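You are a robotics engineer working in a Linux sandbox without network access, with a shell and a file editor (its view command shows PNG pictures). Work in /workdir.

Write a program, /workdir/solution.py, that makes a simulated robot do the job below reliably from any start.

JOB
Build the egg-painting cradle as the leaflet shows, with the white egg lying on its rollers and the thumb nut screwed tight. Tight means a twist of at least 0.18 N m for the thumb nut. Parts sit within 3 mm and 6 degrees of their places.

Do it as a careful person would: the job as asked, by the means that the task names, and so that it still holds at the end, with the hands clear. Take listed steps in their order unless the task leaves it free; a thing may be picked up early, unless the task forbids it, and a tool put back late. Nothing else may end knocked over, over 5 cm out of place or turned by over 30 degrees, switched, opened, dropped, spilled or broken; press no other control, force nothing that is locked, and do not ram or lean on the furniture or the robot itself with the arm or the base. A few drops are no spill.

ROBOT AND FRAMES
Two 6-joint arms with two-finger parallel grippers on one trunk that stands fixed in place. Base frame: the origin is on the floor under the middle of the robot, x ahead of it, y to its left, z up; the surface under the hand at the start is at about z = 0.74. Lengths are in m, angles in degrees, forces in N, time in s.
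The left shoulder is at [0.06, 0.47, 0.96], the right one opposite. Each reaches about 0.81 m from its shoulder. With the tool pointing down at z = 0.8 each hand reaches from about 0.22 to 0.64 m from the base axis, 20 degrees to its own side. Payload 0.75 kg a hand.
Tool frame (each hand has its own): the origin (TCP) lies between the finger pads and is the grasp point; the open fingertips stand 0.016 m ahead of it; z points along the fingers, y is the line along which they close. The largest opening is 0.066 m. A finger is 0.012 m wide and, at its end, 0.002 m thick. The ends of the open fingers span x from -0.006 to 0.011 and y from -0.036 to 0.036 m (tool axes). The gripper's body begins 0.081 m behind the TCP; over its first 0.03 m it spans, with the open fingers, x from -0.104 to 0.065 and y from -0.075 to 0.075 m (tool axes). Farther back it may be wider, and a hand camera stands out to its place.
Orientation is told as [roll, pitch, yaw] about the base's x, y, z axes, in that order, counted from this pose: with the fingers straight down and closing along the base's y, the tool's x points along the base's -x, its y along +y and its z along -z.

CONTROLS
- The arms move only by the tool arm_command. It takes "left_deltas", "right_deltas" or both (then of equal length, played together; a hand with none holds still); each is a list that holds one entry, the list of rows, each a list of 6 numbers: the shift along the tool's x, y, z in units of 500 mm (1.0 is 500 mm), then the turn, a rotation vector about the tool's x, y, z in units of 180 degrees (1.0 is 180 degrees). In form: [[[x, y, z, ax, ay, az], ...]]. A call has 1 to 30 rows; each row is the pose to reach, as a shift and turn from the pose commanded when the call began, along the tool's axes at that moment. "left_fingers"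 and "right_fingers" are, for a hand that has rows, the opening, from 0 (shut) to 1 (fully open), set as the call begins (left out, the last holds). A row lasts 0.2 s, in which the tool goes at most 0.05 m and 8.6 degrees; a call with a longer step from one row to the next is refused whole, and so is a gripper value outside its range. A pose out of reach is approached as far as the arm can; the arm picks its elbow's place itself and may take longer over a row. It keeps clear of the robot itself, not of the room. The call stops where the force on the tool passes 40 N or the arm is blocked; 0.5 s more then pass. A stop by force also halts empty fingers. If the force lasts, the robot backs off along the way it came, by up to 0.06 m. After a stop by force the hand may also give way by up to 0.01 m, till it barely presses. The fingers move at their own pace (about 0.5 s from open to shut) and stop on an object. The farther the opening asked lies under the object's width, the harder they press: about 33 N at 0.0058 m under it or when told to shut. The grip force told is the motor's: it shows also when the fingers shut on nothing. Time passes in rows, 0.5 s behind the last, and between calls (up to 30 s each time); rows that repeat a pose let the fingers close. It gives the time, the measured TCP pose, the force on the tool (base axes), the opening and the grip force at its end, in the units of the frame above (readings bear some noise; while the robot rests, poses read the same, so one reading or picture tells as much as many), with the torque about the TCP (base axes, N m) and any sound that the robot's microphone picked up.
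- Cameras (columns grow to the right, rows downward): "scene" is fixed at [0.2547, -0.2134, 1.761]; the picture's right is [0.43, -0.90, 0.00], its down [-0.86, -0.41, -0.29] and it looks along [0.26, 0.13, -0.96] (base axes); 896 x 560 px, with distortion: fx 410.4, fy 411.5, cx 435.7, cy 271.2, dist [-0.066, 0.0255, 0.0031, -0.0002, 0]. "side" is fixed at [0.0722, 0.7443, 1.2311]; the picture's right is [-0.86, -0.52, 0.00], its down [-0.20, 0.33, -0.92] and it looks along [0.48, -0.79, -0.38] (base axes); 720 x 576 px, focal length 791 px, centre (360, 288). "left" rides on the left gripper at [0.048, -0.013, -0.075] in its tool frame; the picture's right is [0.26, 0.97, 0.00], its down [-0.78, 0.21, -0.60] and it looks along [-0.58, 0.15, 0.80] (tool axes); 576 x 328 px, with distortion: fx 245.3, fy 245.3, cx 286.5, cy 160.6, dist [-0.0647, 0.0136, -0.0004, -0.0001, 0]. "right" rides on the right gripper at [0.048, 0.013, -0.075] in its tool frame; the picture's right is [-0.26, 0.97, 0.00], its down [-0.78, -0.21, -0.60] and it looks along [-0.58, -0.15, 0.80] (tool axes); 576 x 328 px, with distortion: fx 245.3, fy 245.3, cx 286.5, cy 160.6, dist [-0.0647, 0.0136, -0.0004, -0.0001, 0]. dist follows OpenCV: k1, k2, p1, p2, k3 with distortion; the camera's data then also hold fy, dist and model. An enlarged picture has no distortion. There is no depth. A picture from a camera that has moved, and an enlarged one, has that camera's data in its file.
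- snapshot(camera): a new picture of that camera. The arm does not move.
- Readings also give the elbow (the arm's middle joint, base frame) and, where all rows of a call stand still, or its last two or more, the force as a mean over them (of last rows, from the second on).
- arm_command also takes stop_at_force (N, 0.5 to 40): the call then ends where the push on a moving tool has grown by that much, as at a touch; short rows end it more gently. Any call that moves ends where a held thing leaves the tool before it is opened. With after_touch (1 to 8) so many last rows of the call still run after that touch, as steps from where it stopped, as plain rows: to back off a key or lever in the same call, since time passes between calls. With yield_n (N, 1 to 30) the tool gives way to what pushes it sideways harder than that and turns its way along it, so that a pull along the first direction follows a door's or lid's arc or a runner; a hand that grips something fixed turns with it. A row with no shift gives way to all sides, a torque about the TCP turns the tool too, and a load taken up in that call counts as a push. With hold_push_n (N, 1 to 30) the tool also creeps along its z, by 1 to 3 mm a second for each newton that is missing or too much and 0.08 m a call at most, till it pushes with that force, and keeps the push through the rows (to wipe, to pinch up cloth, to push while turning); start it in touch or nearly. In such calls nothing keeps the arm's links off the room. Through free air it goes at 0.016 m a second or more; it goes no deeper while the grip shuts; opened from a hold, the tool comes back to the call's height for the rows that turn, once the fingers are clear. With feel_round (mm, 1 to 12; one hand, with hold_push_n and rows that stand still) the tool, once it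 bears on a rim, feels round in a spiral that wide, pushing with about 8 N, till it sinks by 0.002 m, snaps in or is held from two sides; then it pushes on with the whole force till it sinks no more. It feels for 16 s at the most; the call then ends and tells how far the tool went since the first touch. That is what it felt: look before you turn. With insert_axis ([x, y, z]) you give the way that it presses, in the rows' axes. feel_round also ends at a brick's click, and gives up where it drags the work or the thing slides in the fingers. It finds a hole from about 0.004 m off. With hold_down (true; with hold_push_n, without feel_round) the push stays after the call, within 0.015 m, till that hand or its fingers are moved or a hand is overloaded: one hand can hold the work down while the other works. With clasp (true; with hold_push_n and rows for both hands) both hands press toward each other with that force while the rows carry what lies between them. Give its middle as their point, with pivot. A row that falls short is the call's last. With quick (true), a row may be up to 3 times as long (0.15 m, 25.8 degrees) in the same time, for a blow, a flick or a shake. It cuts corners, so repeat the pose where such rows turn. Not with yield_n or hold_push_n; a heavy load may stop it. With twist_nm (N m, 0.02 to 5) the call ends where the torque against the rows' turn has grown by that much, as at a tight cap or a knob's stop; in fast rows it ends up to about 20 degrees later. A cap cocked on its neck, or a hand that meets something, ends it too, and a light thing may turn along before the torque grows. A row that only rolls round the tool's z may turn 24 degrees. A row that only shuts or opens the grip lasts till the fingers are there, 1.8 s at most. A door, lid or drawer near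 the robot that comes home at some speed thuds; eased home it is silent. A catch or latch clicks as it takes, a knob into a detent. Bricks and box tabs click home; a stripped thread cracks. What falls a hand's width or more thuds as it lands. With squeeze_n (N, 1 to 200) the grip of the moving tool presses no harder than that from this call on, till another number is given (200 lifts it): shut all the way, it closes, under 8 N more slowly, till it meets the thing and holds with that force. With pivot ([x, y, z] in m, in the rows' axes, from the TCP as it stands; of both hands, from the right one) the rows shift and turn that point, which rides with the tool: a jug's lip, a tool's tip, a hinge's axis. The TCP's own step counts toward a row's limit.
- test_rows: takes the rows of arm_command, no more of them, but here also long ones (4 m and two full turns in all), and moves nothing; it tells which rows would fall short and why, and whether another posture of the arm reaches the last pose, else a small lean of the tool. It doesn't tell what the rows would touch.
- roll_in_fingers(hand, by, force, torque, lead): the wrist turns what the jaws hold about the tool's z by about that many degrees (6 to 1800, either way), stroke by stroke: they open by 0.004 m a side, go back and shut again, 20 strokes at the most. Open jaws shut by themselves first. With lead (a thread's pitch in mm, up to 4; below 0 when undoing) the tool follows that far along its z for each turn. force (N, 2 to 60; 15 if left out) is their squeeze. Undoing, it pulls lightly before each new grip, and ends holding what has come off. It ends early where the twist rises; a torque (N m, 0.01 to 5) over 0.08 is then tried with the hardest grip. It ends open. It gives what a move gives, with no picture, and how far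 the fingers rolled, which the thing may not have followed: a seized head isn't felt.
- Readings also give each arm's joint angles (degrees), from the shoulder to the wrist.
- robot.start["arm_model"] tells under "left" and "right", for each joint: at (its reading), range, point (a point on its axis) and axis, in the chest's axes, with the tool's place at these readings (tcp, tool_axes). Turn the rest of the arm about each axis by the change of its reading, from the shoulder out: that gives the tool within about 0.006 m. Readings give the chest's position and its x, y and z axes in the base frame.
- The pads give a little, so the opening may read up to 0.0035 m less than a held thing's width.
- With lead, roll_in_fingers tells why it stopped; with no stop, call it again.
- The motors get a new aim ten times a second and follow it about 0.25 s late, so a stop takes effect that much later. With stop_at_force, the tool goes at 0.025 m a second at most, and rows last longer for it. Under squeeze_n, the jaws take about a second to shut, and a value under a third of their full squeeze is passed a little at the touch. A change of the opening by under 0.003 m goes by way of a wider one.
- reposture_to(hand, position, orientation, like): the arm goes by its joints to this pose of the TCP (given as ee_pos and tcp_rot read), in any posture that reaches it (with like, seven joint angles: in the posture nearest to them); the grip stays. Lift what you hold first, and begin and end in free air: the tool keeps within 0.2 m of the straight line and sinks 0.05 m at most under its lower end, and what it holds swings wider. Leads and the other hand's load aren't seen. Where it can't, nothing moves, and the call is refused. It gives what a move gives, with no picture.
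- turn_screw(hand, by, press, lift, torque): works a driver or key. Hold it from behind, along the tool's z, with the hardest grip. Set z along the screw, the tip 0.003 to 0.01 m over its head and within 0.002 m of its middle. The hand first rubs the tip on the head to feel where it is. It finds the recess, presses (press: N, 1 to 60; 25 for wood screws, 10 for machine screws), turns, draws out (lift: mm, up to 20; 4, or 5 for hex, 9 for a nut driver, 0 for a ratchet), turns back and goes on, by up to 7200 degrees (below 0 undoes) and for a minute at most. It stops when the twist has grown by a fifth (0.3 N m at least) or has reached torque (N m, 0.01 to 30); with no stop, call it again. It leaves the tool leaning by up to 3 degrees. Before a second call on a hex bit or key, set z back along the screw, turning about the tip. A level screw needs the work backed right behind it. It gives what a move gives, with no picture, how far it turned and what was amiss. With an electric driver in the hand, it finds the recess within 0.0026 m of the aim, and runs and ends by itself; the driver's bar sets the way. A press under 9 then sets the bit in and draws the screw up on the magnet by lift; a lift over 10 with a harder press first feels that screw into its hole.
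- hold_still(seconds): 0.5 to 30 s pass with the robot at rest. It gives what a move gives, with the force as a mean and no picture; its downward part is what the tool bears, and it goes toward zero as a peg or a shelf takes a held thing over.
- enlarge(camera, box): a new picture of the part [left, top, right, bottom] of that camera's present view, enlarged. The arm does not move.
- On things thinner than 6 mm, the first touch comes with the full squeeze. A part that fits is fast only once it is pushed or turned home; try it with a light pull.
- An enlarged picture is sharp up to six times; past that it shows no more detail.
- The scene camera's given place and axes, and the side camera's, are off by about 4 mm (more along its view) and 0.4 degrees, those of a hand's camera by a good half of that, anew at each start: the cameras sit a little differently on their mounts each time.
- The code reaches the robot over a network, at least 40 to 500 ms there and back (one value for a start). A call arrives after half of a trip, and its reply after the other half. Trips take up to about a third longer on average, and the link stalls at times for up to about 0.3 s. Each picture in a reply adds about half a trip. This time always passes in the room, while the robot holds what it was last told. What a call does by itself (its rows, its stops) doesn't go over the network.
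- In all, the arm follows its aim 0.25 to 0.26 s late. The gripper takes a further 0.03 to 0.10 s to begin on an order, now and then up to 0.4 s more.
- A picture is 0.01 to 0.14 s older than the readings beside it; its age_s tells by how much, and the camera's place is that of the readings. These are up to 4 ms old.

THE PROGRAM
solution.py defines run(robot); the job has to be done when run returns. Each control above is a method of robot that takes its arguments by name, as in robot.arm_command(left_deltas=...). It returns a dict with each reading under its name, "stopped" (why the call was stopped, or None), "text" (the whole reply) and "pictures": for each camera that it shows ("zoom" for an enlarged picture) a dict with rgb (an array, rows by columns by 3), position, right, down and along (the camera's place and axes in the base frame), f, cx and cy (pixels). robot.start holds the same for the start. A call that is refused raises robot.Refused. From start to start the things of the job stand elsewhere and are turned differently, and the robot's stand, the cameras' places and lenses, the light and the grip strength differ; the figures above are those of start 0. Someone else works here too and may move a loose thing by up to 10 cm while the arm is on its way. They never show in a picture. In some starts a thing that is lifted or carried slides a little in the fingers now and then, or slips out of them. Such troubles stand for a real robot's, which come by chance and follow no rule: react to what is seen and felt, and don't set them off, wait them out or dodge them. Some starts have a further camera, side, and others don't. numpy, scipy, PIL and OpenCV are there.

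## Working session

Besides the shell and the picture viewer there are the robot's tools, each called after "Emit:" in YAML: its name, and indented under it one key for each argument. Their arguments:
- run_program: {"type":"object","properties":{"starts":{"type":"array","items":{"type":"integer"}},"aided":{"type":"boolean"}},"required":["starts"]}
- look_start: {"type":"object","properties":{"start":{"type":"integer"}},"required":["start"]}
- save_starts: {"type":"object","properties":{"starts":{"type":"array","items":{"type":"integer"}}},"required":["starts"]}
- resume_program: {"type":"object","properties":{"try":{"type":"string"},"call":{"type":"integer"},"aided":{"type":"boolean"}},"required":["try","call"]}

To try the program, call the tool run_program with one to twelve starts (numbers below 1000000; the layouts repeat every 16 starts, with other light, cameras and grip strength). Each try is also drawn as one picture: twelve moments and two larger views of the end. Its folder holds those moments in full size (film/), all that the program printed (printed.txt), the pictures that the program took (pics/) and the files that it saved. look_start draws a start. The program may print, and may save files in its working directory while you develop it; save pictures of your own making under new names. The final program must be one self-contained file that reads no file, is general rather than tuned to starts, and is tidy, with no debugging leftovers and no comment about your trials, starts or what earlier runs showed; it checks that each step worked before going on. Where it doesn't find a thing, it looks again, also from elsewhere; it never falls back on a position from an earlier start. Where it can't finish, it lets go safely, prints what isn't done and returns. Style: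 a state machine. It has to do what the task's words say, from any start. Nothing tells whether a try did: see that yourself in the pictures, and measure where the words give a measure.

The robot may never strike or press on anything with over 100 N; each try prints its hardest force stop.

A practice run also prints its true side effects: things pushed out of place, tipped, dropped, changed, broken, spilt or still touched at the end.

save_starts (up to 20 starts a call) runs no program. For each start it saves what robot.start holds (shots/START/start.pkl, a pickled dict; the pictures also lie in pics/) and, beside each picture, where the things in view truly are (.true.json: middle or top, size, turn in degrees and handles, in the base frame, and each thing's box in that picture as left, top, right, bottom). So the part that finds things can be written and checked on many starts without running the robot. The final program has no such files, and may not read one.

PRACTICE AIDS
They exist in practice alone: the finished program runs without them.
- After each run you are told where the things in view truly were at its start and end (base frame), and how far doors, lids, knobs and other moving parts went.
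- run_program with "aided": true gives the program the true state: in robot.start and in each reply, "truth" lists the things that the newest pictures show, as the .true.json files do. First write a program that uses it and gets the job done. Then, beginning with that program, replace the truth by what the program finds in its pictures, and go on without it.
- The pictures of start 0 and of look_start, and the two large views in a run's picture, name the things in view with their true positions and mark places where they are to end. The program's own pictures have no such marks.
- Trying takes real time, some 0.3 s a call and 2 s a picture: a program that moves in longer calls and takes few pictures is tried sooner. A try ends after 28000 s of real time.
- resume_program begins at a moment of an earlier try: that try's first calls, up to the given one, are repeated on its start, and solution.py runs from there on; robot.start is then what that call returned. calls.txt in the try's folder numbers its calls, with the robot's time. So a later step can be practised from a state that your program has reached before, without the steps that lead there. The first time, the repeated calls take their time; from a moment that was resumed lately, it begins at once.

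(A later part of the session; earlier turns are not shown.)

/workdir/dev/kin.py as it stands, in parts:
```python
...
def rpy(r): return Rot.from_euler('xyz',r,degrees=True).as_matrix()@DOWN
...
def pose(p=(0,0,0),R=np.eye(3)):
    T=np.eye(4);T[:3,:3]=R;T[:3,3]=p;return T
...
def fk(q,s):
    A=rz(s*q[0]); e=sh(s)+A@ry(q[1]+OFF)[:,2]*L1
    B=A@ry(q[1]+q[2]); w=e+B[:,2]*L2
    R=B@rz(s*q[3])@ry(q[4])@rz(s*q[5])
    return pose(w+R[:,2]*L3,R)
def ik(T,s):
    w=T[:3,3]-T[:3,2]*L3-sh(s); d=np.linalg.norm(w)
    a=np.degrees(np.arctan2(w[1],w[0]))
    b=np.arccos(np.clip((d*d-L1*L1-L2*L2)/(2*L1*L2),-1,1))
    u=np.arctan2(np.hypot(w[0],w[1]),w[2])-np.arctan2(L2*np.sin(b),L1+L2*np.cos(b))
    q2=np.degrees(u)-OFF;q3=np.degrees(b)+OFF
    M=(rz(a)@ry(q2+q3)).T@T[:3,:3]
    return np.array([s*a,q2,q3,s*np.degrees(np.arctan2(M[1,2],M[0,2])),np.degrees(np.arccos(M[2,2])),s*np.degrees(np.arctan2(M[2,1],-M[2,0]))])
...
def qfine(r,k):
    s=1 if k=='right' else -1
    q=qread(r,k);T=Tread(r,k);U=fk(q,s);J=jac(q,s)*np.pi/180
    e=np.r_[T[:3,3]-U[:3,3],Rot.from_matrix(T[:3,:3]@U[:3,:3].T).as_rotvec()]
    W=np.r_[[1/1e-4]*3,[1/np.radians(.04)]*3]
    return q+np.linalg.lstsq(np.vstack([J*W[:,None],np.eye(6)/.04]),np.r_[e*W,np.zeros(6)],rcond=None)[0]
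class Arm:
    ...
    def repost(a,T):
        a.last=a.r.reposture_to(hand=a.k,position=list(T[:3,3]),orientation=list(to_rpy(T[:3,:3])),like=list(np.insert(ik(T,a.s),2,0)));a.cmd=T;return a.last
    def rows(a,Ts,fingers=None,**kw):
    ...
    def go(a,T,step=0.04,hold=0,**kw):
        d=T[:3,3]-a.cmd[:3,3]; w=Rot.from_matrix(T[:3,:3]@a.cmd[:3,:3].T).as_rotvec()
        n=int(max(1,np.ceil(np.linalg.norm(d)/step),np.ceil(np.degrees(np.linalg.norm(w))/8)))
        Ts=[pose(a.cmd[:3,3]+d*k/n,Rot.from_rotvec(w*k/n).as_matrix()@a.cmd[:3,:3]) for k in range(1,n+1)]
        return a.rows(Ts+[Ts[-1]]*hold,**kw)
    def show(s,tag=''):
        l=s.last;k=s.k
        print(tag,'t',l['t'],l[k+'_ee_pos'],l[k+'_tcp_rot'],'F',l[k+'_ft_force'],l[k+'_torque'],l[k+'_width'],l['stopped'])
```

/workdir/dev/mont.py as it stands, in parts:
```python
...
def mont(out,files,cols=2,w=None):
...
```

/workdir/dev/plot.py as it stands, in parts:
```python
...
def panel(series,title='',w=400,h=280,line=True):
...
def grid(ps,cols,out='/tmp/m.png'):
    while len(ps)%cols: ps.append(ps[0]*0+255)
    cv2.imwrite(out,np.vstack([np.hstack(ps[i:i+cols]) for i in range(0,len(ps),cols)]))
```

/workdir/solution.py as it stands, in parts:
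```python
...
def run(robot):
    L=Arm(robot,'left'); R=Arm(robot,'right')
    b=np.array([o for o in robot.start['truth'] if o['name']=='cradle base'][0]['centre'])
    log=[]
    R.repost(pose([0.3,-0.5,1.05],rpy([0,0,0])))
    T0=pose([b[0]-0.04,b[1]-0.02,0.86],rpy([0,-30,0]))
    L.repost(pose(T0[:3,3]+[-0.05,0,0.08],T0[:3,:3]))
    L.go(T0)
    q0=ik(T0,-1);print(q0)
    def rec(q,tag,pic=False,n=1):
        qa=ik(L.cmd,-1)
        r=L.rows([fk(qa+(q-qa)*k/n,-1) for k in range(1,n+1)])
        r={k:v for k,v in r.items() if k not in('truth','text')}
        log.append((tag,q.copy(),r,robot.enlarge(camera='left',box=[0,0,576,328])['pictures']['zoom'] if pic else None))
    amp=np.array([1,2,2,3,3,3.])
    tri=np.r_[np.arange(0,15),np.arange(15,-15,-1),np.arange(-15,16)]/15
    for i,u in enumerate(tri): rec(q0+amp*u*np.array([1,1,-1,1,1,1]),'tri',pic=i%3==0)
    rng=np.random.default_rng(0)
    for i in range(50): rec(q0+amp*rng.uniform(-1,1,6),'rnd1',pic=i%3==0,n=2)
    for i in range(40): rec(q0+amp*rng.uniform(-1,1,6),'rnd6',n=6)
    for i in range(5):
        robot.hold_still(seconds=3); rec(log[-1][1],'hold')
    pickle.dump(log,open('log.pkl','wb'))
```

View /tmp/m.png

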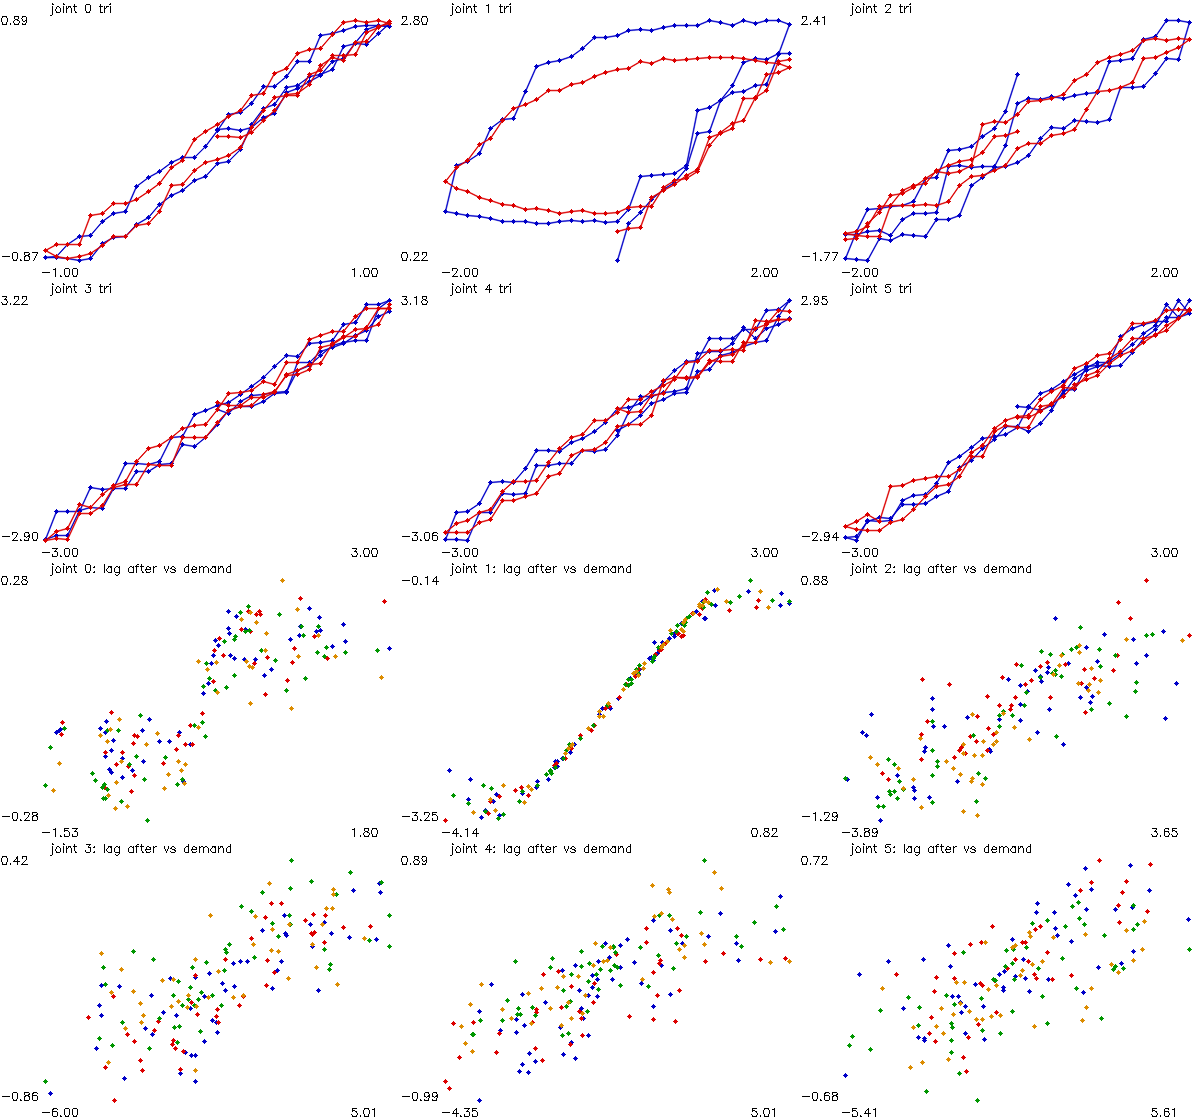

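```bash
cd /workdir; cat dev/kin.py > solution.py; cat >> solution.py <<'E'
def run(robot):
    L=Arm(robot,'left'); R=Arm(robot,'right')
    b=np.array([o for o in robot.start['truth'] if o['name']=='cradle base'][0]['centre'])
    log=[]
    R.repost(pose([0.3,-0.5,1.05],rpy([0,0,0])))
    T0=pose([b[0]-0.04,b[1]-0.02,0.86],rpy([0,-30,0]))
    L.repost(pose(T0[:3,3]+[-0.05,0,0.08],T0[:3,:3]))
    L.go(T0)
    q0=ik(T0,-1)
    def rec(q,tag,pic=False,n=1,hold=0,**kw):
        qa=ik(L.cmd,-1)
        r=L.rows([fk(qa+(q-qa)*min(k,n)/n,-1) for k in range(1,n+1+hold)],**kw)
        r={k:v for k,v in r.items() if k not in('truth','text')}
        log.append((tag,q.copy(),r,robot.enlarge(camera='left',box=[0,0,576,328])['pictures']['zoom'] if pic else None))
    I=np.eye(6)
    for i in range(25): rec(q0+I[0]*0.002*i,'w.002')
    for i in range(25): rec(q0+I[0]*0.01*i,'w.01')
    for i in range(25): rec(q0+I[0]*(0.25-0.03*i),'w.03')
    for i in range(25): rec(q0+I[0]*(-0.5+0.1*i),'w.1')
    for i in range(25): rec(q0+I[0]*(2-0.1*i),'w.1n10',n=10)
    for i in range(25): rec(q0+I[0]*(-0.5+0.1*i),'w.1h5',hold=5)
    for i in range(12):
        rec(q0-np.array([2,5,3,3,3,3]),'away',n=4); rec(q0,'back',n=4)
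    pickle.dump(log,open('log.pkl','wb'))
    T=pose([b[0]+0.0,b[1]+0.13,0.85],rpy([0,-30,0]))
    L.go(pose([b[0]-0.1,b[1]+0.13,0.9],T[:3,:3]),fingers=0)
    T=pose([b[0]+0.03,b[1]+0.06,0.86],rpy([0,-50,0]))
    L.go(T);L.show()
    for i in range(5):
        T=T.copy();T[1,3]-=0.01; L.go(T,step=0.003); L.show()
    print([o for o in robot.snapshot(camera='scene')['truth'] if o['name']=='cradle base'])
E
cat > /tmp/a.py <<'E'
import sys,glob; sys.path.insert(0,'/workdir/dev')
from kin import *; from plot import *
log=pickle.load(open(sorted(glob.glob('/workdir/runs/*/log.pkl'))[-1],'rb'))
c=np.array([l[1] for l in log]);q=np.array([qfine(l[2],'left') for l in log]);m=np.array([l[0]!='away' for l in log])
grid([panel([(np.arange(m.sum()),(q-c)[m,j])],f'joint {j} q-c',w=600,h=200) for j in range(6)],2)
E
```

```text
(no output)
```

Emit:
run_program:
  starts: [0]
  aided: true

```text
start 0: the program ran to its end; ended at 232 s after 185 calls; force stops 0; side effects: ec base is still touched; picture: runs/006_start0/film.png
truly, at the start (base frame, m): bearing plate middle [0.59, 0.245, 0.777], turned -90.0 degrees; bearing plate middle [0.59, 0.185, 0.777], turned -90.0 degrees; plain roller middle [0.625, -0.16, 0.763], turned -90.0 degrees; drive roller middle [0.578, -0.286, 0.751], turned -171.0 degrees; wooden egg middle [0.508, 0.274, 0.768], turned -43.0 degrees; pen guide middle [0.485, -0.13, 0.751], turned -90.0 degrees; thumb nut middle [0.361, -0.219, 0.747], turned -100.0 degrees; cradle base middle [0.533, 0.03, 0.815], turned -90.0 degrees; project board middle [0.54, 0.03, 0.754], turned -90.0 degrees
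truly, at the end (base frame, m): bearing plate middle [0.59, 0.245, 0.777], turned -90.0 degrees; bearing plate middle [0.59, 0.185, 0.777], turned -90.0 degrees; plain roller middle [0.625, -0.16, 0.763], turned -90.0 degrees; drive roller middle [0.578, -0.286, 0.751], turned -171.0 degrees; wooden egg middle [0.508, 0.274, 0.768], turned -43.0 degrees; pen guide middle [0.485, -0.13, 0.751], turned -90.0 degrees; thumb nut middle [0.361, -0.219, 0.747], turned -100.0 degrees; cradle base middle [0.538, 0.025, 0.815], turned -94.0 degrees; project board middle [0.54, 0.03, 0.754], turned -90.0 degrees; egg cradle leaflet middle [0.804, -0.046, 0.873], turned -85.0 degrees
 t 225.5 [0.5553, 0.0918, 0.8489] [1.2, -48.7, -0.9] F [-6.9, 5.0, 1.8] [0.06, 0.02, 0.17] 0.0 None
 t 226.9 [0.5601, 0.0821, 0.8493] [0.8, -49.2, -0.6] F [-5.7, 7.0, 2.1] [-0.1, -0.03, -0.18] 0.0 None
 t 228.3 [0.5598, 0.0717, 0.8491] [0.8, -49.2, -0.6] F [-6.2, 8.4, 0.6] [-0.11, -0.05, -0.11] 0.0 None
 t 229.6 [0.5604, 0.0617, 0.8487] [0.9, -49.2, -0.7] F [-7.3, 8.5, 1.2] [-0.12, -0.05, -0.16] 0.0 None
 t 231.0 [0.5611, 0.0542, 0.8489] [1.0, -49.2, -0.5] F [-7.8, 10.2, 1.5] [-0.14, -0.05, -0.18] 0.0 None
 t 232.4 [0.5634, 0.0462, 0.8496] [0.9, -49.3, 0.0] F [-8.4, 11.6, 2.5] [-0.24, -0.05, -0.16] 0.0 None
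[{'name': 'cradle base', 'centre': [0.538, 0.025, 0.815], 'size': [0.18, 0.125, 0.138], 'yaw': -94.0, 'tilt': 0, 'foot_top_z': [0.746, 0.884]}]
```

```bash
cd /workdir; python3 /tmp/a.py
```

```text
(no output)
```

View /tmp/m.png

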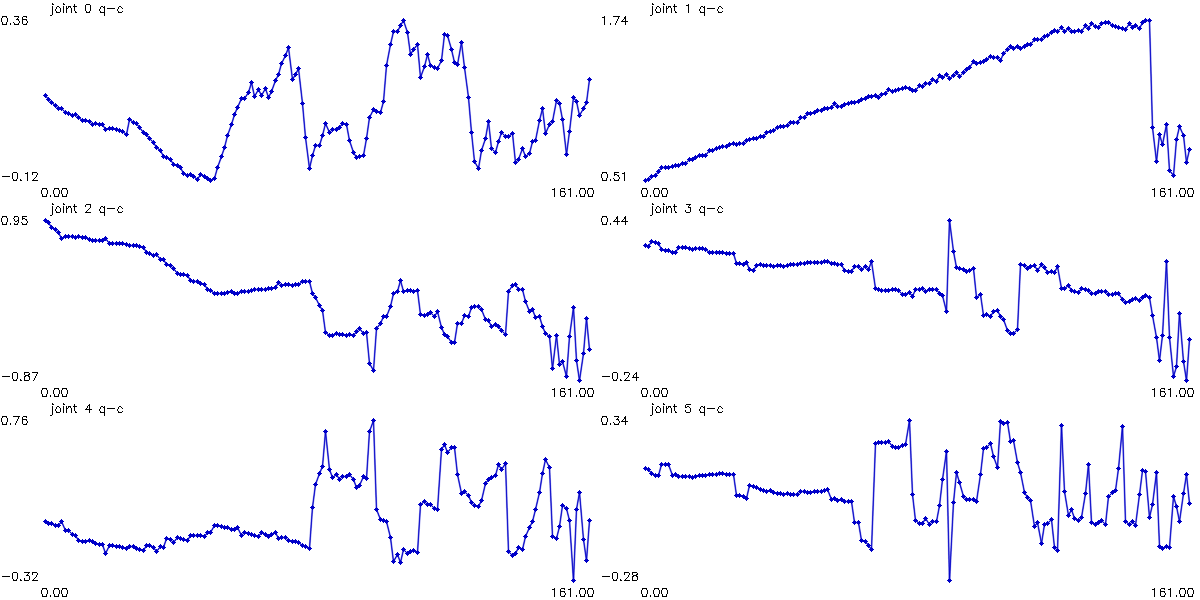

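```bash
cd /workdir
cat > /tmp/a.py <<'E'
import json,numpy as np
from scipy.optimize import least_squares
from scipy.spatial.transform import Rotation as Rot
np.set_printoptions(precision=1,suppress=True,linewidth=150)
def cam(n):
    j=json.load(open(f'/workdir/runs/001_start0/pics/{n:03d}_zoom.json'));return j
O=np.array([0.54,0.03,0.74])
def ray(n,uv,x):
    j=cam(n);R=Rot.from_rotvec(x[3:6]).as_matrix()@np.array([j['right'],j['down'],j['along']]).T
    return (np.array(j['position'])+x[:3]-O)*1e3,R@np.array([(uv[0]+.5-j['cx'])/j['f'],(uv[1]+.5-j['cy'])/j['f'],1])
def hit(n,uv,x,ax,v):
    o,d=ray(n,uv,x);return o+d*(v-o[ax])/d[ax]
def fit(obs):
    def res(x):
        r=[x[:3]/0.005*.3,x[3:6]/0.007*.3]
        for n,uv,P in obs:
            P=np.array([x[6] if p is None else p for p in P]);o,d=ray(n,uv,x);d/=np.linalg.norm(d);r.append(np.cross(P-o,d))
        return np.concatenate(r)
    s=least_squares(res,np.r_[np.zeros(6),22]);print(s.x[6],np.abs(s.fun).max());return s.x
a=fit([(13,(43,408),(55,90,None)),(13,(315,500),(-70,90,None)),(13,(540,301),(-70,-90,None)),(13,(293,236),(55,-90,None)),(13,(44,447),(55,90,6)),(13,(314,540),(-70,90,6)),(13,(539,337),(-70,-90,6)),(12,(83,166),(82,219,66)),(12,(389,122),(18,151,66))])
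H=a[6]
for nm,n,pts,ax,v in [('slots',13,[(213,393),(298,419),(288,430),(200,402),(345,292),(427,315),(418,323),(335,300)],2,H),('postb',13,[(177,329),(236,347),(264,326)],2,H),
  ('postt',13,[(170,107),(233,123)],1,13),('tenon',13,[(194,87),(221,93),(221,113)],1,6),('stud',13,[(214,62),(207,75),(222,75)],1,0),
  ('rackb',12,[(87,351),(226,406),(409,267)],2,6),('nestb',12,[(418,447),(539,492),(648,395)],2,6),('standb',13,[(419,254),(428,247),(522,176),(528,171)],2,6),
  ('plate',12,[(83,166),(104,172),(113,184),(115,208),(131,214),(130,190),(138,184),(186,200),(197,213),(199,241),(215,246),(214,220),(221,213),(250,223),(255,358),(96,296)],1,219)]:
    print(nm,*[hit(n,p,a,ax,v) for p in pts])
print('rack top',hit(12,(223,373),a,1,230),'nest top',hit(12,(539,464),a,1,208))
for nm,n,pts,ax,v in [('nest',12,[(417,418),(539,464),(648,368),(531,323),(457,411),(531,440),(607,375),(532,347)],2,16),('stand',13,[(419,211),(419,254),(398,205),(389,210),(381,211),(377,200)],1,-142)]:
    print(nm,*[hit(n,p,a,ax,v) for p in pts])
b=fit([(17,(313,69),(55,90,H)),(17,(172,323),(-70,90,H)),(17,(567,503),(-70,-90,H)),(17,(697,240),(55,-90,H)),(18,(619,163),(120,-280,6))])
for nm,n,pts,v in [('slots',17,[(333,202),(351,209),(305,292),(288,285),(549,300),(567,308),(523,392),(505,385)],H),('stand',18,[(329,54),(343,59),(261,224),(247,218),(528,141),(543,147),(462,317),(447,312),(268,181),(259,195)],28),
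 ('roller',18,[(295,83),(306,88),(383,123),(395,128),(440,148),(452,152),(531,186),(543,191),(398,103),(381,147),(303,73),(297,96),(350,102),(346,114)],23),
 ('drive',18,[(663,206),(660,217),(641,295),(638,312),(628,353),(625,369),(605,450),(603,459),(597,492),(573,472),(624,482)],11),
 ('guide',18,[(275,282),(180,482),(229,345),(255,355),(245,380),(219,369),(182,454),(205,456),(193,443),(193,466)],16)]:
    print(nm,*[hit(n,p,b,2,v)[:2] for p in pts])
E
python3 /tmp/a.py
```

```text
23.559408742954368 0.8219618560810886
slots [ 5.4 44.9 23.6] [-34.2  44.6  23.6] [-35.3  53.5  23.6] [ 5.9 53.3 23.6] [  5.4 -54.6  23.6] [-35.  -54.4  23.6] [-35.3 -46.4  23.6] [  5.3 -46.2  23.6]
postb [48.2  9.  23.6] [18.5  9.3 23.6] [ 18.5 -11.5  23.6]
postt [ 44.3  13.  126.1] [ 14.2  13.  125.8]
tenon [ 37.3   6.  133.7] [ 24.4   6.  133.8] [ 24.7   6.  125.2]
stud [ 31.5   0.  143.4] [ 35.1   0.  137.1] [ 27.9   0.  138.7]
rackb [ 77.8 230.7   6. ] [ 21.6 229.8   6. ] [ 21. 143.   6.]
nestb [-40.4 215.9   6. ] [-83.2 214.4   6. ] [-84.4 160.4   6. ]
standb [  13.5 -132.2    6. ] [  13.5 -140.5    6. ] [  12.4 -231.5    6. ] [  12.5 -238.2    6. ]
plate [ 82.6 219.   64.8] [ 73.7 219.   65.5] [ 70.5 219.   62.3] [ 70.8 219.   53.6] [ 64.2 219.   53.6] [ 63.4 219.   62.4] [ 59.7 219.   65.7] [ 40.3 219.   66.3] [ 36.3 219.   63. ] [ 36.7 219.   53.1] [ 30.3 219.   53.5] [ 29.6 219.   62.8] [ 26.4 219.   66.2] [ 15.1 219.   66.5] [ 18.4 219.   17.8] [ 84.  219.   17.3]
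rack top [ 21.2 230.   18.1] nest top [-78.7 208.    9.8]
nest [-40.5 215.4  16. ] [-83.7 214.5  16. ] [-84.8 160.5  16. ] [-40.8 159.6  16. ] [-48.4 206.7  16. ] [-75.2 206.7  16. ] [-76.2 169.7  16. ] [-48.5 169.7  16. ]
stand [  19.2 -142.    22.4] [  19.1 -142.     0.3] [  30.4 -142.    22.7] [  35.2 -142.    19. ] [  39.5 -142.    17.4] [  41.7 -142.    22.5]
22.0 0.5092829280170577
slots [ 5.2 54.7] [ 5.7 46.5] [-35.   46.7] [-35.3  54.5] [  5.  -45.8] [  5.1 -54. ] [-35.2 -53.7] [-35.6 -45.7]
stand [ 102.8 -137.6] [ 103.3 -144.5] [  14.3 -143.6] [  14.1 -136.6] [ 102.8 -237.4] [ 103.1 -244.8] [  13.1 -242.9] [  12.4 -235.9] [  34.3 -137.9] [  26.4 -137. ]
roller [  84.8 -128.8] [  84.7 -134.4] [  84.3 -173.6] [  84.4 -179.6] [  84.3 -202.2] [  84.9 -208. ] [  85.2 -247.1] [  85.3 -253. ] [  96.2 -175.9] [  73.1 -177.5] [  90.9 -130.1] [  79.4 -132.3] [  87.2 -155.7] [  81.  -156.4]
drive [ 106.8 -306.1] [ 101.3 -306.8] [  62.8 -312.8] [  54.7 -314.5] [  34.9 -317.6] [  27.4 -319.2] [ -11. -325.] [ -15.1 -325.7] [ -30.1 -329. ] [ -26.3 -315.9] [ -20.8 -338.1]
guide [  -4.5 -159.7] [-106.2 -159.9] [ -40.2 -153.2] [ -39.4 -165.7] [ -51.8 -166.5] [ -52.2 -153.8] [ -94.5 -155.3] [ -90.9 -164.9] [ -87.9 -157.6] [ -97.3 -162. ]
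```

```bash
cd /workdir; mkdir -p src; cat > src/10_geometry.py <<'E'
# ---------------------------------------------------------------- geometry

MM = 0.001
X, Y, Z = np.eye(3)


def unit(v):
    return v / np.maximum(np.linalg.norm(v, axis=-1, keepdims=True), 1e-12)


def pose(position=(0, 0, 0), axes=np.eye(3)):
    T = np.eye(4)
    T[:3, :3], T[:3, 3] = axes, position
    return T


def shift(x=0.0, y=0.0, z=0.0):
    return pose((x, y, z))


def turn(axis, degrees):
    return pose(axes=cv2.Rodrigues(np.radians(degrees) * np.asarray(axis, float))[0])


def inverse(T):
    return pose(-T[:3, :3].T @ T[:3, 3], T[:3, :3].T)


def apply(T, points):
    return np.asarray(points) @ T[:3, :3].T + T[:3, 3]


def nudged(T, step):
    """T shifted by step[:3] and turned about its own origin by step[3:] (base axes)."""
    return pose(T[:3, 3] + step[:3], cv2.Rodrigues(np.array(step[3:], float))[0] @ T[:3, :3])


def difference(A, B):
    """The step for which nudged(B, step) is A."""
    return np.r_[A[:3, 3] - B[:3, 3], Rotation.from_matrix(A[:3, :3] @ B[:3, :3].T).as_rotvec()]


def angle_between(a, b):
    return float(np.degrees(np.arccos(np.clip(unit(a) @ unit(b), -1, 1))))


def heading(v):
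    return float(np.degrees(np.arctan2(v[1], v[0])))


def spread(mm, degrees, axes=np.eye(3)):
    """Square root of a pose's covariance, from deviations along and about the given axes."""
    deviations = np.r_[np.ones(3) * mm * MM, np.radians(np.ones(3) * degrees)]
    return np.kron(np.eye(2), axes) * deviations


class Solid:
    """A convex piece of one material, less its convex holes. Corners are given in mm."""

    CREASE = np.cos(np.radians(35))

    def __init__(self, corners, material, holes=()):
        self.material, self.holes = MATERIALS.index(material), holes
        corners = np.asarray(corners, float) * MM
        hull = ConvexHull(corners)
        self.corners = corners[hull.vertices]
        self.centre = (corners.min(0) + corners.max(0)) / 2
        self.radius = np.linalg.norm(corners - self.centre, axis=1).max()
        _, first, plane_of = np.unique(hull.equations.round(5) + 0.0, axis=0,
                                       return_index=True, return_inverse=True)
        self.normals, self.offsets = hull.equations[first, :3], hull.equations[first, 3]
        points, tangents, faces = [], [], []
        for facet, triangle in enumerate(hull.simplices):
            for k, other in enumerate(hull.neighbors[facet]):
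                if plane_of[facet] < plane_of[other]:
                    a, b = corners[np.delete(triangle, k)]
                    n = max(1, round(np.linalg.norm(b - a) / MM))
                    points.append(a + np.outer((np.arange(n) + 0.5) / n, b - a))
                    tangents.append(np.tile((b - a) / n, (n, 1)))
                    faces.append(np.tile([plane_of[facet], plane_of[other]], (n, 1)))
        self.points, self.tangents, self.faces = map(np.vstack, (points, tangents, faces))
        self.sharp = np.prod(self.normals[self.faces], axis=1).sum(1) < self.CREASE
        smooth = np.zeros((len(first),) * 2, bool)
        smooth[tuple(self.faces[~self.sharp].T)] = True
        self.patches = connected_components(smooth, directed=False)[1]

    def edges(self, eye):
        """Points and tangents of the creases and outlines that face the eye."""
        facing = (self.normals @ eye + self.offsets > 0)[self.faces].sum(1)
        chosen = [(self, (facing == 1) | (facing == 2) & self.sharp)]
        chosen += [(hole, hole.sharp) for hole in self.holes]
        return (np.vstack([s.points[m] for s, m in chosen]),
                np.vstack([s.tangents[m] for s, m in chosen]))

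    def span(self, eye, rays):
        """Where rays enter and leave the hull, and through which planes."""
        slope = rays @ self.normals.T + 1e-15
        reach = -(self.normals @ eye + self.offsets) / slope
        enter, leave = np.where(slope < 0, reach, -np.inf), np.where(slope > 0, reach, np.inf)
        return enter.max(1), leave.min(1), enter.argmax(1), leave.argmin(1)

    def cast(self, eye, rays):
        """Distance, material, smooth patch and normal at which each ray meets the solid."""
        near, far, plane, _ = self.span(eye, rays)
        material = np.full(len(rays), self.material)
        patch, normal = self.patches[plane], self.normals[plane]
        for k, hole in enumerate(self.holes):
            enter, leave, _, plane = hole.span(eye, rays)
            m = (enter <= near + 1e-7) & (near < leave)
            near[m], material[m], normal[m] = leave[m], hole.material, -hole.normals[plane[m]]
            patch[m] = 30 * (k + 1) + hole.patches[plane[m]]
        return np.where((near < far - 1e-7) & (near > 0), near, np.inf), material, patch, normal

    def distance(self, points):
        """A lower bound of the distance to the hull; below zero inside."""
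        return (points @ self.normals.T + self.offsets).max(-1)


def prism(outline, low, high, axis=2):
    return np.vstack([np.insert(np.asarray(outline, float), axis, end, axis=1) for end in (low, high)])


def box(x, y, z):
    return np.array(list(itertools.product(x, y, z)), float)


def circle(radius, x=0.0, y=0.0, sides=28):
    a = np.arange(sides) * 2 * np.pi / sides
    return np.c_[x + radius * np.cos(a), y + radius * np.sin(a)]


class Body:
    """A rigid thing: its solids and where it is believed to be."""

    def __init__(self, name, solids, T=np.eye(4)):
        self.name, self.solids, self.T = name, solids, T

    @property
    def position(self):
        return self.T[:3, 3]


def cast(bodies, eye, rays):
    """Distance, material, patch number and normal of the first surface on each unit ray."""
    n = len(rays)
    near, normal = np.full(n, np.inf), np.tile(Z, (n, 1))
    material, patch = np.full(n, MATERIALS.index("wood")), np.full(n, -1)
    count = itertools.count(step=100)
    for body in bodies:
        R = body.T[:3, :3]
        own_eye, own_rays = (eye - body.position) @ R, rays @ R
        for solid, number in zip(body.solids, count):
            to = solid.centre - own_eye
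            close = np.flatnonzero(to @ to - (own_rays @ to) ** 2 < solid.radius ** 2)
            if len(close):
                t, m, p, v = solid.cast(own_eye, own_rays[close])
                first = t < near[close]
                i = close[first]
                near[i], material[i], patch[i], normal[i] = t[first], m[first], number + p[first], v[first] @ R.T
    return near, material, patch, normal
E
cat > src/30_vision.py <<'E'
# ---------------------------------------------------------------- fitting shapes to pictures

def tone(rgb):
    """Two hue figures and a brightness, in units of their usual scatter. Light cancels in differences."""
    mix = np.array([[7, 0, -7], [-5, 10, -5], [0.9, 0.9, 0.9]], np.float32)
    return np.log(np.asarray(rgb, np.float32) + 12) @ mix.T


TONES = tone(list(COLOURS.values()))


def sample(image, uv):
    """Bilinear values at an (a, b, 2) array of pixel places."""
    return cv2.remap(image, np.ascontiguousarray(uv, np.float32), None, cv2.INTER_LINEAR,
                     borderMode=cv2.BORDER_REPLICATE)


def camera_pose(picture):
    axes = np.array([picture["right"], picture["down"], picture["along"]]).T
    return pose(picture["position"], Rotation.from_matrix(axes).as_matrix())


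class View:
    """An enlarged picture (these have no distortion) and where its camera is believed to be."""

    def __init__(self, picture, T):
        self.T, self.f = T, picture["f"]
        self.centre = np.array([picture["cx"], picture["cy"]]) - 0.5
        self.rgb = cv2.GaussianBlur(picture["rgb"].astype(np.float32), (0, 0), 0.7)
        self.tones = tone(self.rgb)
        self.size = np.array(self.rgb.shape[1::-1])

    @property
    def eye(self):
        return self.T[:3, 3]

    def project(self, points):
        p = (points - self.eye) @ self.T[:3, :3]
        return self.f * p[..., :2] / np.maximum(p[..., 2:], 1e-4) + self.centre

    def shows(self, uv, margin=4):
        return ((uv > margin) & (uv < self.size - 1 - margin)).all(-1)

    def rays(self, uv):
        return unit(np.c_[(uv - self.centre) / self.f, np.ones(len(uv))]) @ self.T[:3, :3].T

    def on_level(self, uv, z):
        rays = self.rays(uv)
        return self.eye + rays * (z - self.eye[2]) / np.minimum(rays[:, 2:], -1e-3)


class Edges:
    """The edge points of some bodies that a view should show, with the colour step expected at each."""

    def __init__(self, view, bodies, others, spacing=4.0):
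        self.view, self.bodies = view, bodies
        points, tangents, owner = [], [], []
        for k, body in enumerate(bodies):
            for solid in body.solids:
                p, t = solid.edges(apply(inverse(body.T), view.eye))
                points.append(apply(body.T, p))
                tangents.append(t @ body.T[:3, :3].T)
                owner.append(np.full(len(p), k))
        points, tangents, owner = map(np.concatenate, (points, tangents, owner))
        uv = view.project(points)
        along = view.project(points + tangents) - uv
        run = np.cumsum(np.minimum(np.linalg.norm(along, axis=1), spacing) * view.shows(uv)) // spacing
        i = np.flatnonzero(np.diff(run, prepend=0) > 0)
        scene = list(bodies) + list(others)
        across = unit(along[:, ::-1] * [1, -1])
        offsets = np.array([-0.1, 0.1, -2.0, 2.0])[:, None, None]
        hits = cast(scene, view.eye, view.rays((uv[i] + offsets * across[i]).reshape(-1, 2)))
        near, material, patch = (h.reshape(4, -1) for h in hits[:3])
        normal = hits[3].reshape(4, -1, 3)
        beyond = near[:2] - np.linalg.norm(points[i] - view.eye, axis=1)
        visible = (beyond.max(0) > -0.5 * MM) & (beyond.min(0) < 0.5 * MM) & (beyond.min(0) > -6 * MM)
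        alone = (patch[:2] == patch[2:]).all(0)
        differs = (material[0] != material[1]) | ((normal[0] * normal[1]).sum(1) < Solid.CREASE)
        keep = visible & alone & differs & (material != MATERIALS.index("unsure")).all(0)
        i = i[keep]
        self.points, self.uv, self.across, self.owner = points[i], uv[i], across[i], owner[i]
        self.step = TONES[material[1, keep]] - TONES[material[0, keep]]
        self.contrast = np.linalg.norm(self.step, axis=1)

    def likeness(self, step, i=slice(None)):
        """From 0 to 1: how well colour steps of shape (points, n, 3) agree with the expected ones."""
        contrast = self.contrast[i, None]
        along = np.einsum("pnc,pc->pn", step, unit(self.step[i]))
        size = np.sqrt(np.einsum("pnc,pnc->pn", step, step)) + 1e-6
        border = np.clip(along / (0.6 * contrast + 1e-6), 0, 1) * np.clip(2.5 * along / size - 1.2, 0, 1)
        fold = 0.4 * np.clip(np.abs(step[..., 2]) / 0.6, 0, 1) * np.clip(2 * np.abs(step[..., 2]) / size - 0.5, 0, 1)
        return np.where(contrast > 0.5, border, fold)

    def match(self, reach):
        """For each point, how far across the picture's edge lies (pixels), and how well it matches."""
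        s = np.arange(-reach - 2, reach + 2.01, 0.5)
        line = self.uv[:, None] + s[:, None] * self.across[:, None]
        aside = self.across[:, None, ::-1] * [1, -1]
        rgb = sum(sample(self.view.rgb, line + k * aside) for k in (-1.2, 0, 1.2)) / 3
        tones = tone(rgb)
        like = self.likeness(tones[:, 8:] - tones[:, :-8])
        slope = np.linalg.norm(rgb[:, 5:-1] - rgb[:, 1:-5], axis=2)
        before, here, after = slope[:, :-2], slope[:, 1:-1], slope[:, 2:]
        like *= (here >= before) & (here > after) & (here > 5)
        best = np.arange(len(like)), (like * np.sqrt(here) * np.exp(-(s[4:-4] / reach) ** 2)).argmax(1)
        fine = 0.25 * (after - before)[best] / np.maximum((2 * here - before - after)[best], 1e-3)
        return s[4:-4][best[1]] + np.clip(fine, -0.25, 0.25), like[best]

    def flow(self, unknowns):
        """How the points move in the picture with the unknowns' scaled steps: (points, 2, 6 n)."""
        R = self.view.T[:3, :3]
        p = (self.points - self.view.eye) @ R
        by_point = (R.T[:2] - p[:, :2, None] / p[:, 2:, None] * R[:, 2]) * self.view.f / p[:, 2:, None]
        columns = []
        for u in unknowns:
            sign = np.array([b in u.riders for b in self.bodies], float)[self.owner] - (self.view in u.riders)
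            arm = (self.points - u.T[:3, 3])[:, None]
            columns.append(sign[:, None, None] * np.concatenate([by_point, np.cross(arm, by_point)], 2) @ u.spread)
        return np.concatenate(columns, 2)


class Unknown:
    """A pose to be fitted, how far it may be off, and the bodies and views that move with it."""

    def __init__(self, T, spread_, riders):
        self.T, self.start, self.spread, self.riders = T, T, spread_, riders

    def set(self, scaled_step):
        T = nudged(self.start, self.spread @ scaled_step)
        change = T @ inverse(self.T)
        for rider in self.riders:
            rider.T = change @ rider.T
        self.T = T


class Fit:
    """Moves the unknowns till the bodies' edges lie on those in the views."""

    PIXEL_NOISE = 0.8

    def __init__(self, views, unknowns, bodies, others=(), search=True):
        self.views, self.unknowns, self.bodies, self.others = views, unknowns, bodies, others
        self.x = np.zeros(6 * len(unknowns))
        self.covariance = np.eye(len(self.x))
        self.found = dict.fromkeys(bodies, 0)
        self.expected = dict.fromkeys(bodies, 0)
        if search:
            self.search()
        for reach in (5, 3, 2):
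            self.refine(reach)

    def edges(self):
        every = [Edges(view, self.bodies, self.others) for view in self.views]
        return [e for e in every if len(e.uv)]

    def move(self, step):
        self.x = self.x + step
        for unknown, x in zip(self.unknowns, self.x.reshape(-1, 6)):
            unknown.set(x)

    def search(self, tries=700):
        """Random search from coarse to fine, for a start from which refining can't go astray."""
        random = np.random.default_rng(0)
        sets = []
        for e in self.edges():
            flow = e.flow(self.unknowns).astype(np.float32)
            i = random.permutation(np.flatnonzero((e.contrast > 0.5) & flow.any((1, 2))))[:260]
            if len(i):
                sets.append((e, i, flow[i]))
        if not sets:
            return
        x = random.normal(size=(2 * tries, len(self.x)))
        x[0], scatter = 0, 0.45
        for _ in range(5):
            score = -0.5 * (x ** 2).sum(1)
            for e, i, flow in sets:
                width = np.clip(0.6 * scatter * np.linalg.norm(np.einsum("pc,pcx->px", e.across[i], flow), axis=1), 1.5, 9)
                uv = (flow @ x.T.astype(np.float32)).transpose(0, 2, 1) + e.uv[i, None].astype(np.float32)
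                half = (e.across[i] * width[:, None])[:, None].astype(np.float32)
                score += 0.5 * e.likeness(sample(e.view.tones, uv + half) - sample(e.view.tones, uv - half), i).sum(0)
            best = x[np.argsort(-score)[:14]]
            x = np.vstack([best, best[random.integers(14, size=tries)] + 0.7 * scatter * random.normal(size=(tries, len(self.x)))])
            scatter *= 0.5
        self.move(best[0])

    def refine(self, reach):
        sets = self.edges()
        if not sets:
            return
        J = np.vstack([np.einsum("pc,pcx->px", e.across, e.flow(self.unknowns)) for e in sets])
        offset, like = np.hstack([e.match(reach) for e in sets])
        step = np.zeros(len(self.x))
        for scale in np.geomspace(reach, 0.5, 6):
            weight = like / (1 + ((offset - J @ step) / scale) ** 2) ** 2 / self.PIXEL_NOISE ** 2
            self.covariance = np.linalg.inv(J.T * weight @ J + np.eye(len(step)))
            step = self.covariance @ (J.T @ (weight * offset) - self.x)
        self.move(step)
        owner, clear = np.concatenate([e.owner for e in sets]), np.concatenate([e.contrast for e in sets]) > 0.5
        hit = clear & (like > 0.3) & (np.abs(offset - J @ step) < 1.0)
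        for k, body in enumerate(self.bodies):
            self.found[body], self.expected[body] = int(hit[owner == k].sum()), int(clear[owner == k].sum())

    def share(self, *bodies):
        """The part of these bodies' expected edge points that was found; few points count for less."""
        bodies = bodies or self.bodies
        return sum(self.found[b] for b in bodies) / (sum(self.expected[b] for b in bodies) + 5)

    def uncertainty(self, unknown):
        k = 6 * self.unknowns.index(unknown)
        return unknown.spread @ self.covariance[k:k + 6, k:k + 6] @ unknown.spread.T
E
cat > src/00_head.py <<'E'
"""Builds the egg-painting cradle."""

import itertools

import cv2
import numpy as np
from scipy.sparse.csgraph import connected_components
from scipy.spatial import ConvexHull
from scipy.spatial.transform import Rotation

COLOURS = {
    "wood": (185, 148, 100), "teal": (68, 112, 116), "blue": (70, 120, 190), "orange": (210, 108, 48),
    "red": (180, 45, 48), "steel": (135, 135, 138), "black": (38, 38, 40), "white": (215, 212, 208),
    "brass": (135, 98, 32), "slot": (62, 44, 26), "unsure": (38, 38, 40),
}
MATERIALS = list(COLOURS)
E
cat > dev/lib.py <<'E'
import glob,json,pickle,sys,time
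for _f in sorted(glob.glob('/workdir/src/*.py')): exec(compile(open(_f).read(),_f,'exec'))
np.set_printoptions(precision=2,suppress=True,linewidth=170)
def loadpic(f):
    j=json.load(open(f[:-4]+'.json')); j['rgb']=cv2.imread(f)[:,:,::-1].copy(); return j
def draw(view,bodies,others=(),scale=1,reach=3):
    im=cv2.resize(np.clip(view.rgb[:,:,::-1],0,255).astype(np.uint8),None,fx=scale,fy=scale,interpolation=cv2.INTER_CUBIC)
    e=Edges(view,bodies,others)
    if len(e.uv):
        o,l=e.match(reach)
        for uv,a,b,c in zip(e.uv,o,l,e.contrast):
            col=(0,255,0) if b>0.2 and abs(a)<1 else ((0,0,255) if c>0.5 else (255,0,255))
            cv2.circle(im,tuple(int(v) for v in ((uv+.5)*scale-.5)*16),14,col,-1,cv2.LINE_AA,4)
    return im
def dd(A,B):
    d=difference(A,B); return np.r_[d[:3]*1e3,np.degrees(d[3:])]
E
cat > dev/geo.py <<'E'
from lib import *
P=dict(bx0=-70,bx1=55,by=90,bh=24,sx0=-35.3,sx1=5.3,sy=50,sw=4.3,px0=17,px1=47,py=11,ph=126,tx=32,tw=6,th=134.5,sr=3,
 rx0=22,rx1=78,ry0=141,ry1=229,rh=18,nx0=-82,nx1=-38,ny0=158,ny1=212,nh=16,nw=8,nd=8,ax0=14,ax1=104,ay0=-140,ay1=-240,aw=4,ah=28,an0=33,an1=85,
 pn=17,pw=3.4,pd=12.5,pc=3,pb=18,ro=3,w0=11,w1=17,wr=11,c0=57,cr=6,k0=61,kr=11,gs=10,gw=6.4,go=-37,gr=5,ga=12,gb=6,nr=3,e0=29,e1=22,ek=0.0)
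def shapes(P):
    g=type('g',(),P)
    S={}
    board=[Solid(box((-120,120),(-280,280),(0,5.5)),'wood'),Solid(box((-120,120),(-280,280),(5.5,6)),'teal'),
      Solid(box((g.rx0,g.rx1),(g.ry0,g.ry1),(6,g.rh)),'wood'),
      Solid(box((g.nx0,g.nx1),(g.ny0,g.ny1),(6,g.nh)),'wood',[Solid(box((g.nx0+g.nw,g.nx1-g.nw),(g.ny0+g.nw,g.ny1-g.nw),(g.nd,g.nh)),'wood')])]
    for y in (g.ay0,g.ay1):
        board.append(Solid(box((g.ax0,g.ax1),(y-g.aw,y+g.aw),(6,g.ah)),'wood',[Solid(prism([(x-3.5,20),(x+3.5,20),(x+6,g.ah),(x-6,g.ah)],y-g.aw,y+g.aw,1),'wood') for x in (g.an0,g.an1)]))
    S['project board']=board
    S['cradle base']=[Solid(box((g.bx0,g.bx1),(-g.by,g.by),(6,g.bh)),'wood',[Solid(box((g.sx0,g.sx1),(y-g.sw,y+g.sw),(12,g.bh)),'slot') for y in(-g.sy,g.sy)]),
      Solid(box((g.px0,g.px1),(-g.py,g.py),(g.bh,g.ph)),'wood'),Solid(box((g.tx-g.tw,g.tx+g.tw),(-g.tw,g.tw),(g.ph,g.th)),'wood'),Solid(prism(circle(g.sr,g.tx,sides=16),g.th,143),'steel')]
    t=29;b=t-g.pd;c=g.pc;i=g.pn-g.pw;o=g.pn+g.pw
    S['bearing plate']=[Solid(box((-32,32),(-4,4),(g.pb-37,b)),'blue'),Solid(prism([(-i,b),(i,b),(i,t-c),(i-c,t),(c-i,t),(-i,t-c)],-4,4,1),'blue')]+[Solid(prism([(s*o,b),(s*32,b),(s*32,t),(s*(o+c),t),(s*o,t-c)],-4,4,1),'blue') for s in(-1,1)]
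    rod=lambda r,a,b,m:Solid(prism(circle(r),a,b,0),m)
    S['plain roller']=[rod(g.ro,-g.c0,g.c0,'steel')]+[x for s in(-1,1) for x in(rod(g.wr,s*g.w0,s*g.w1,'black'),rod(g.cr,s*g.c0,s*61,'steel'))]
    S['drive roller']=S['plain roller']+[rod(g.kr,g.k0,76,'red')]
    S['pen guide']=[Solid(prism(np.vstack([circle(g.ga,-50+g.ga,s*(12-g.ga)) for s in(-1,1)]+[circle(g.gb,50-g.gb,s*(12-g.gb)) for s in(-1,1)]),-5,5),'orange',[Solid(box((g.gs-g.gw,g.gs+g.gw),(-g.gw,g.gw),(-5,5)),'slot'),Solid(prism(circle(g.gr,g.go),-5,5),'slot')])]
    S['thumb nut']=[Solid(prism(circle(14),-7,7),'brass',[Solid(prism(circle(g.nr,sides=16),-7,7),'slot')])]
    S['wooden egg']=[Solid(np.vstack([prism(circle(g.e1*np.sin(a)*(1+g.ek/22*np.cos(a))),g.e0*np.cos(a),g.e0*np.cos(a),0) for a in np.linspace(0.08,np.pi-0.08,18)]),'white')]
    return S
def truthbodies(things,S):
    B=[]
    for o in things:
        n=o['name']
        if n not in S: continue
        T=pose(o['centre'])@turn(Z,o['yaw']+(0 if 'roller' in n or 'egg' in n else 90))
        if n=='project board': T[2,3]=0.74
        if n=='cradle base': T=T@shift(0.0075);T[2,3]=0.74
        if n=='drive roller': T=T@shift(-0.0075)
        B.append(Body(n,S[n],T))
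    return B
E
cat > /tmp/a.py <<'E'
import sys; sys.path.insert(0,'/workdir/dev')
from geo import *; from mont import mont
t=time.time();S=shapes(P);print(time.time()-t)
B=truthbodies(json.load(open('/workdir/shots/0/pics/000_scene.true.json'))['things'],S)
ims=[]
for ns in([12,13,14],[16,17,18]):
    V=[(lambda p:View(p,camera_pose(p)))(loadpic(f'/workdir/runs/001_start0/pics/{n:03d}_zoom.png')) for n in ns]
    u=Unknown(V[0].T,spread(5,0.5),V);t=time.time()
    f=Fit(V,[u],B);print(time.time()-t,dd(u.T,u.start),{b.name:round(f.share(b),2) for b in B})
    ims+=[draw(v,B) for v in V]
mont('/tmp/m.png',[ims[i] for i in(4,5,0,1)],2,760)
E
python3 /tmp/a.py
```

```text
0.11545228958129883
0.6022129058837891 [ 2.95 -0.46  1.68 -0.05  0.01 -0.09] {'bearing plate': 0.68, 'plain roller': 0.78, 'drive roller': 0.54, 'wooden egg': 0.19, 'pen guide': 0.72, 'thumb nut': 0.0, 'cradle base': 0.09, 'project board': 0.67}
0.4197561740875244 [ 1.61 -0.67 -1.82  0.3  -0.17  0.06] {'bearing plate': 0.97, 'plain roller': 0.59, 'drive roller': 0.6, 'wooden egg': 0.51, 'pen guide': 0.66, 'thumb nut': 0.0, 'cradle base': 0.88, 'project board': 0.79}
```

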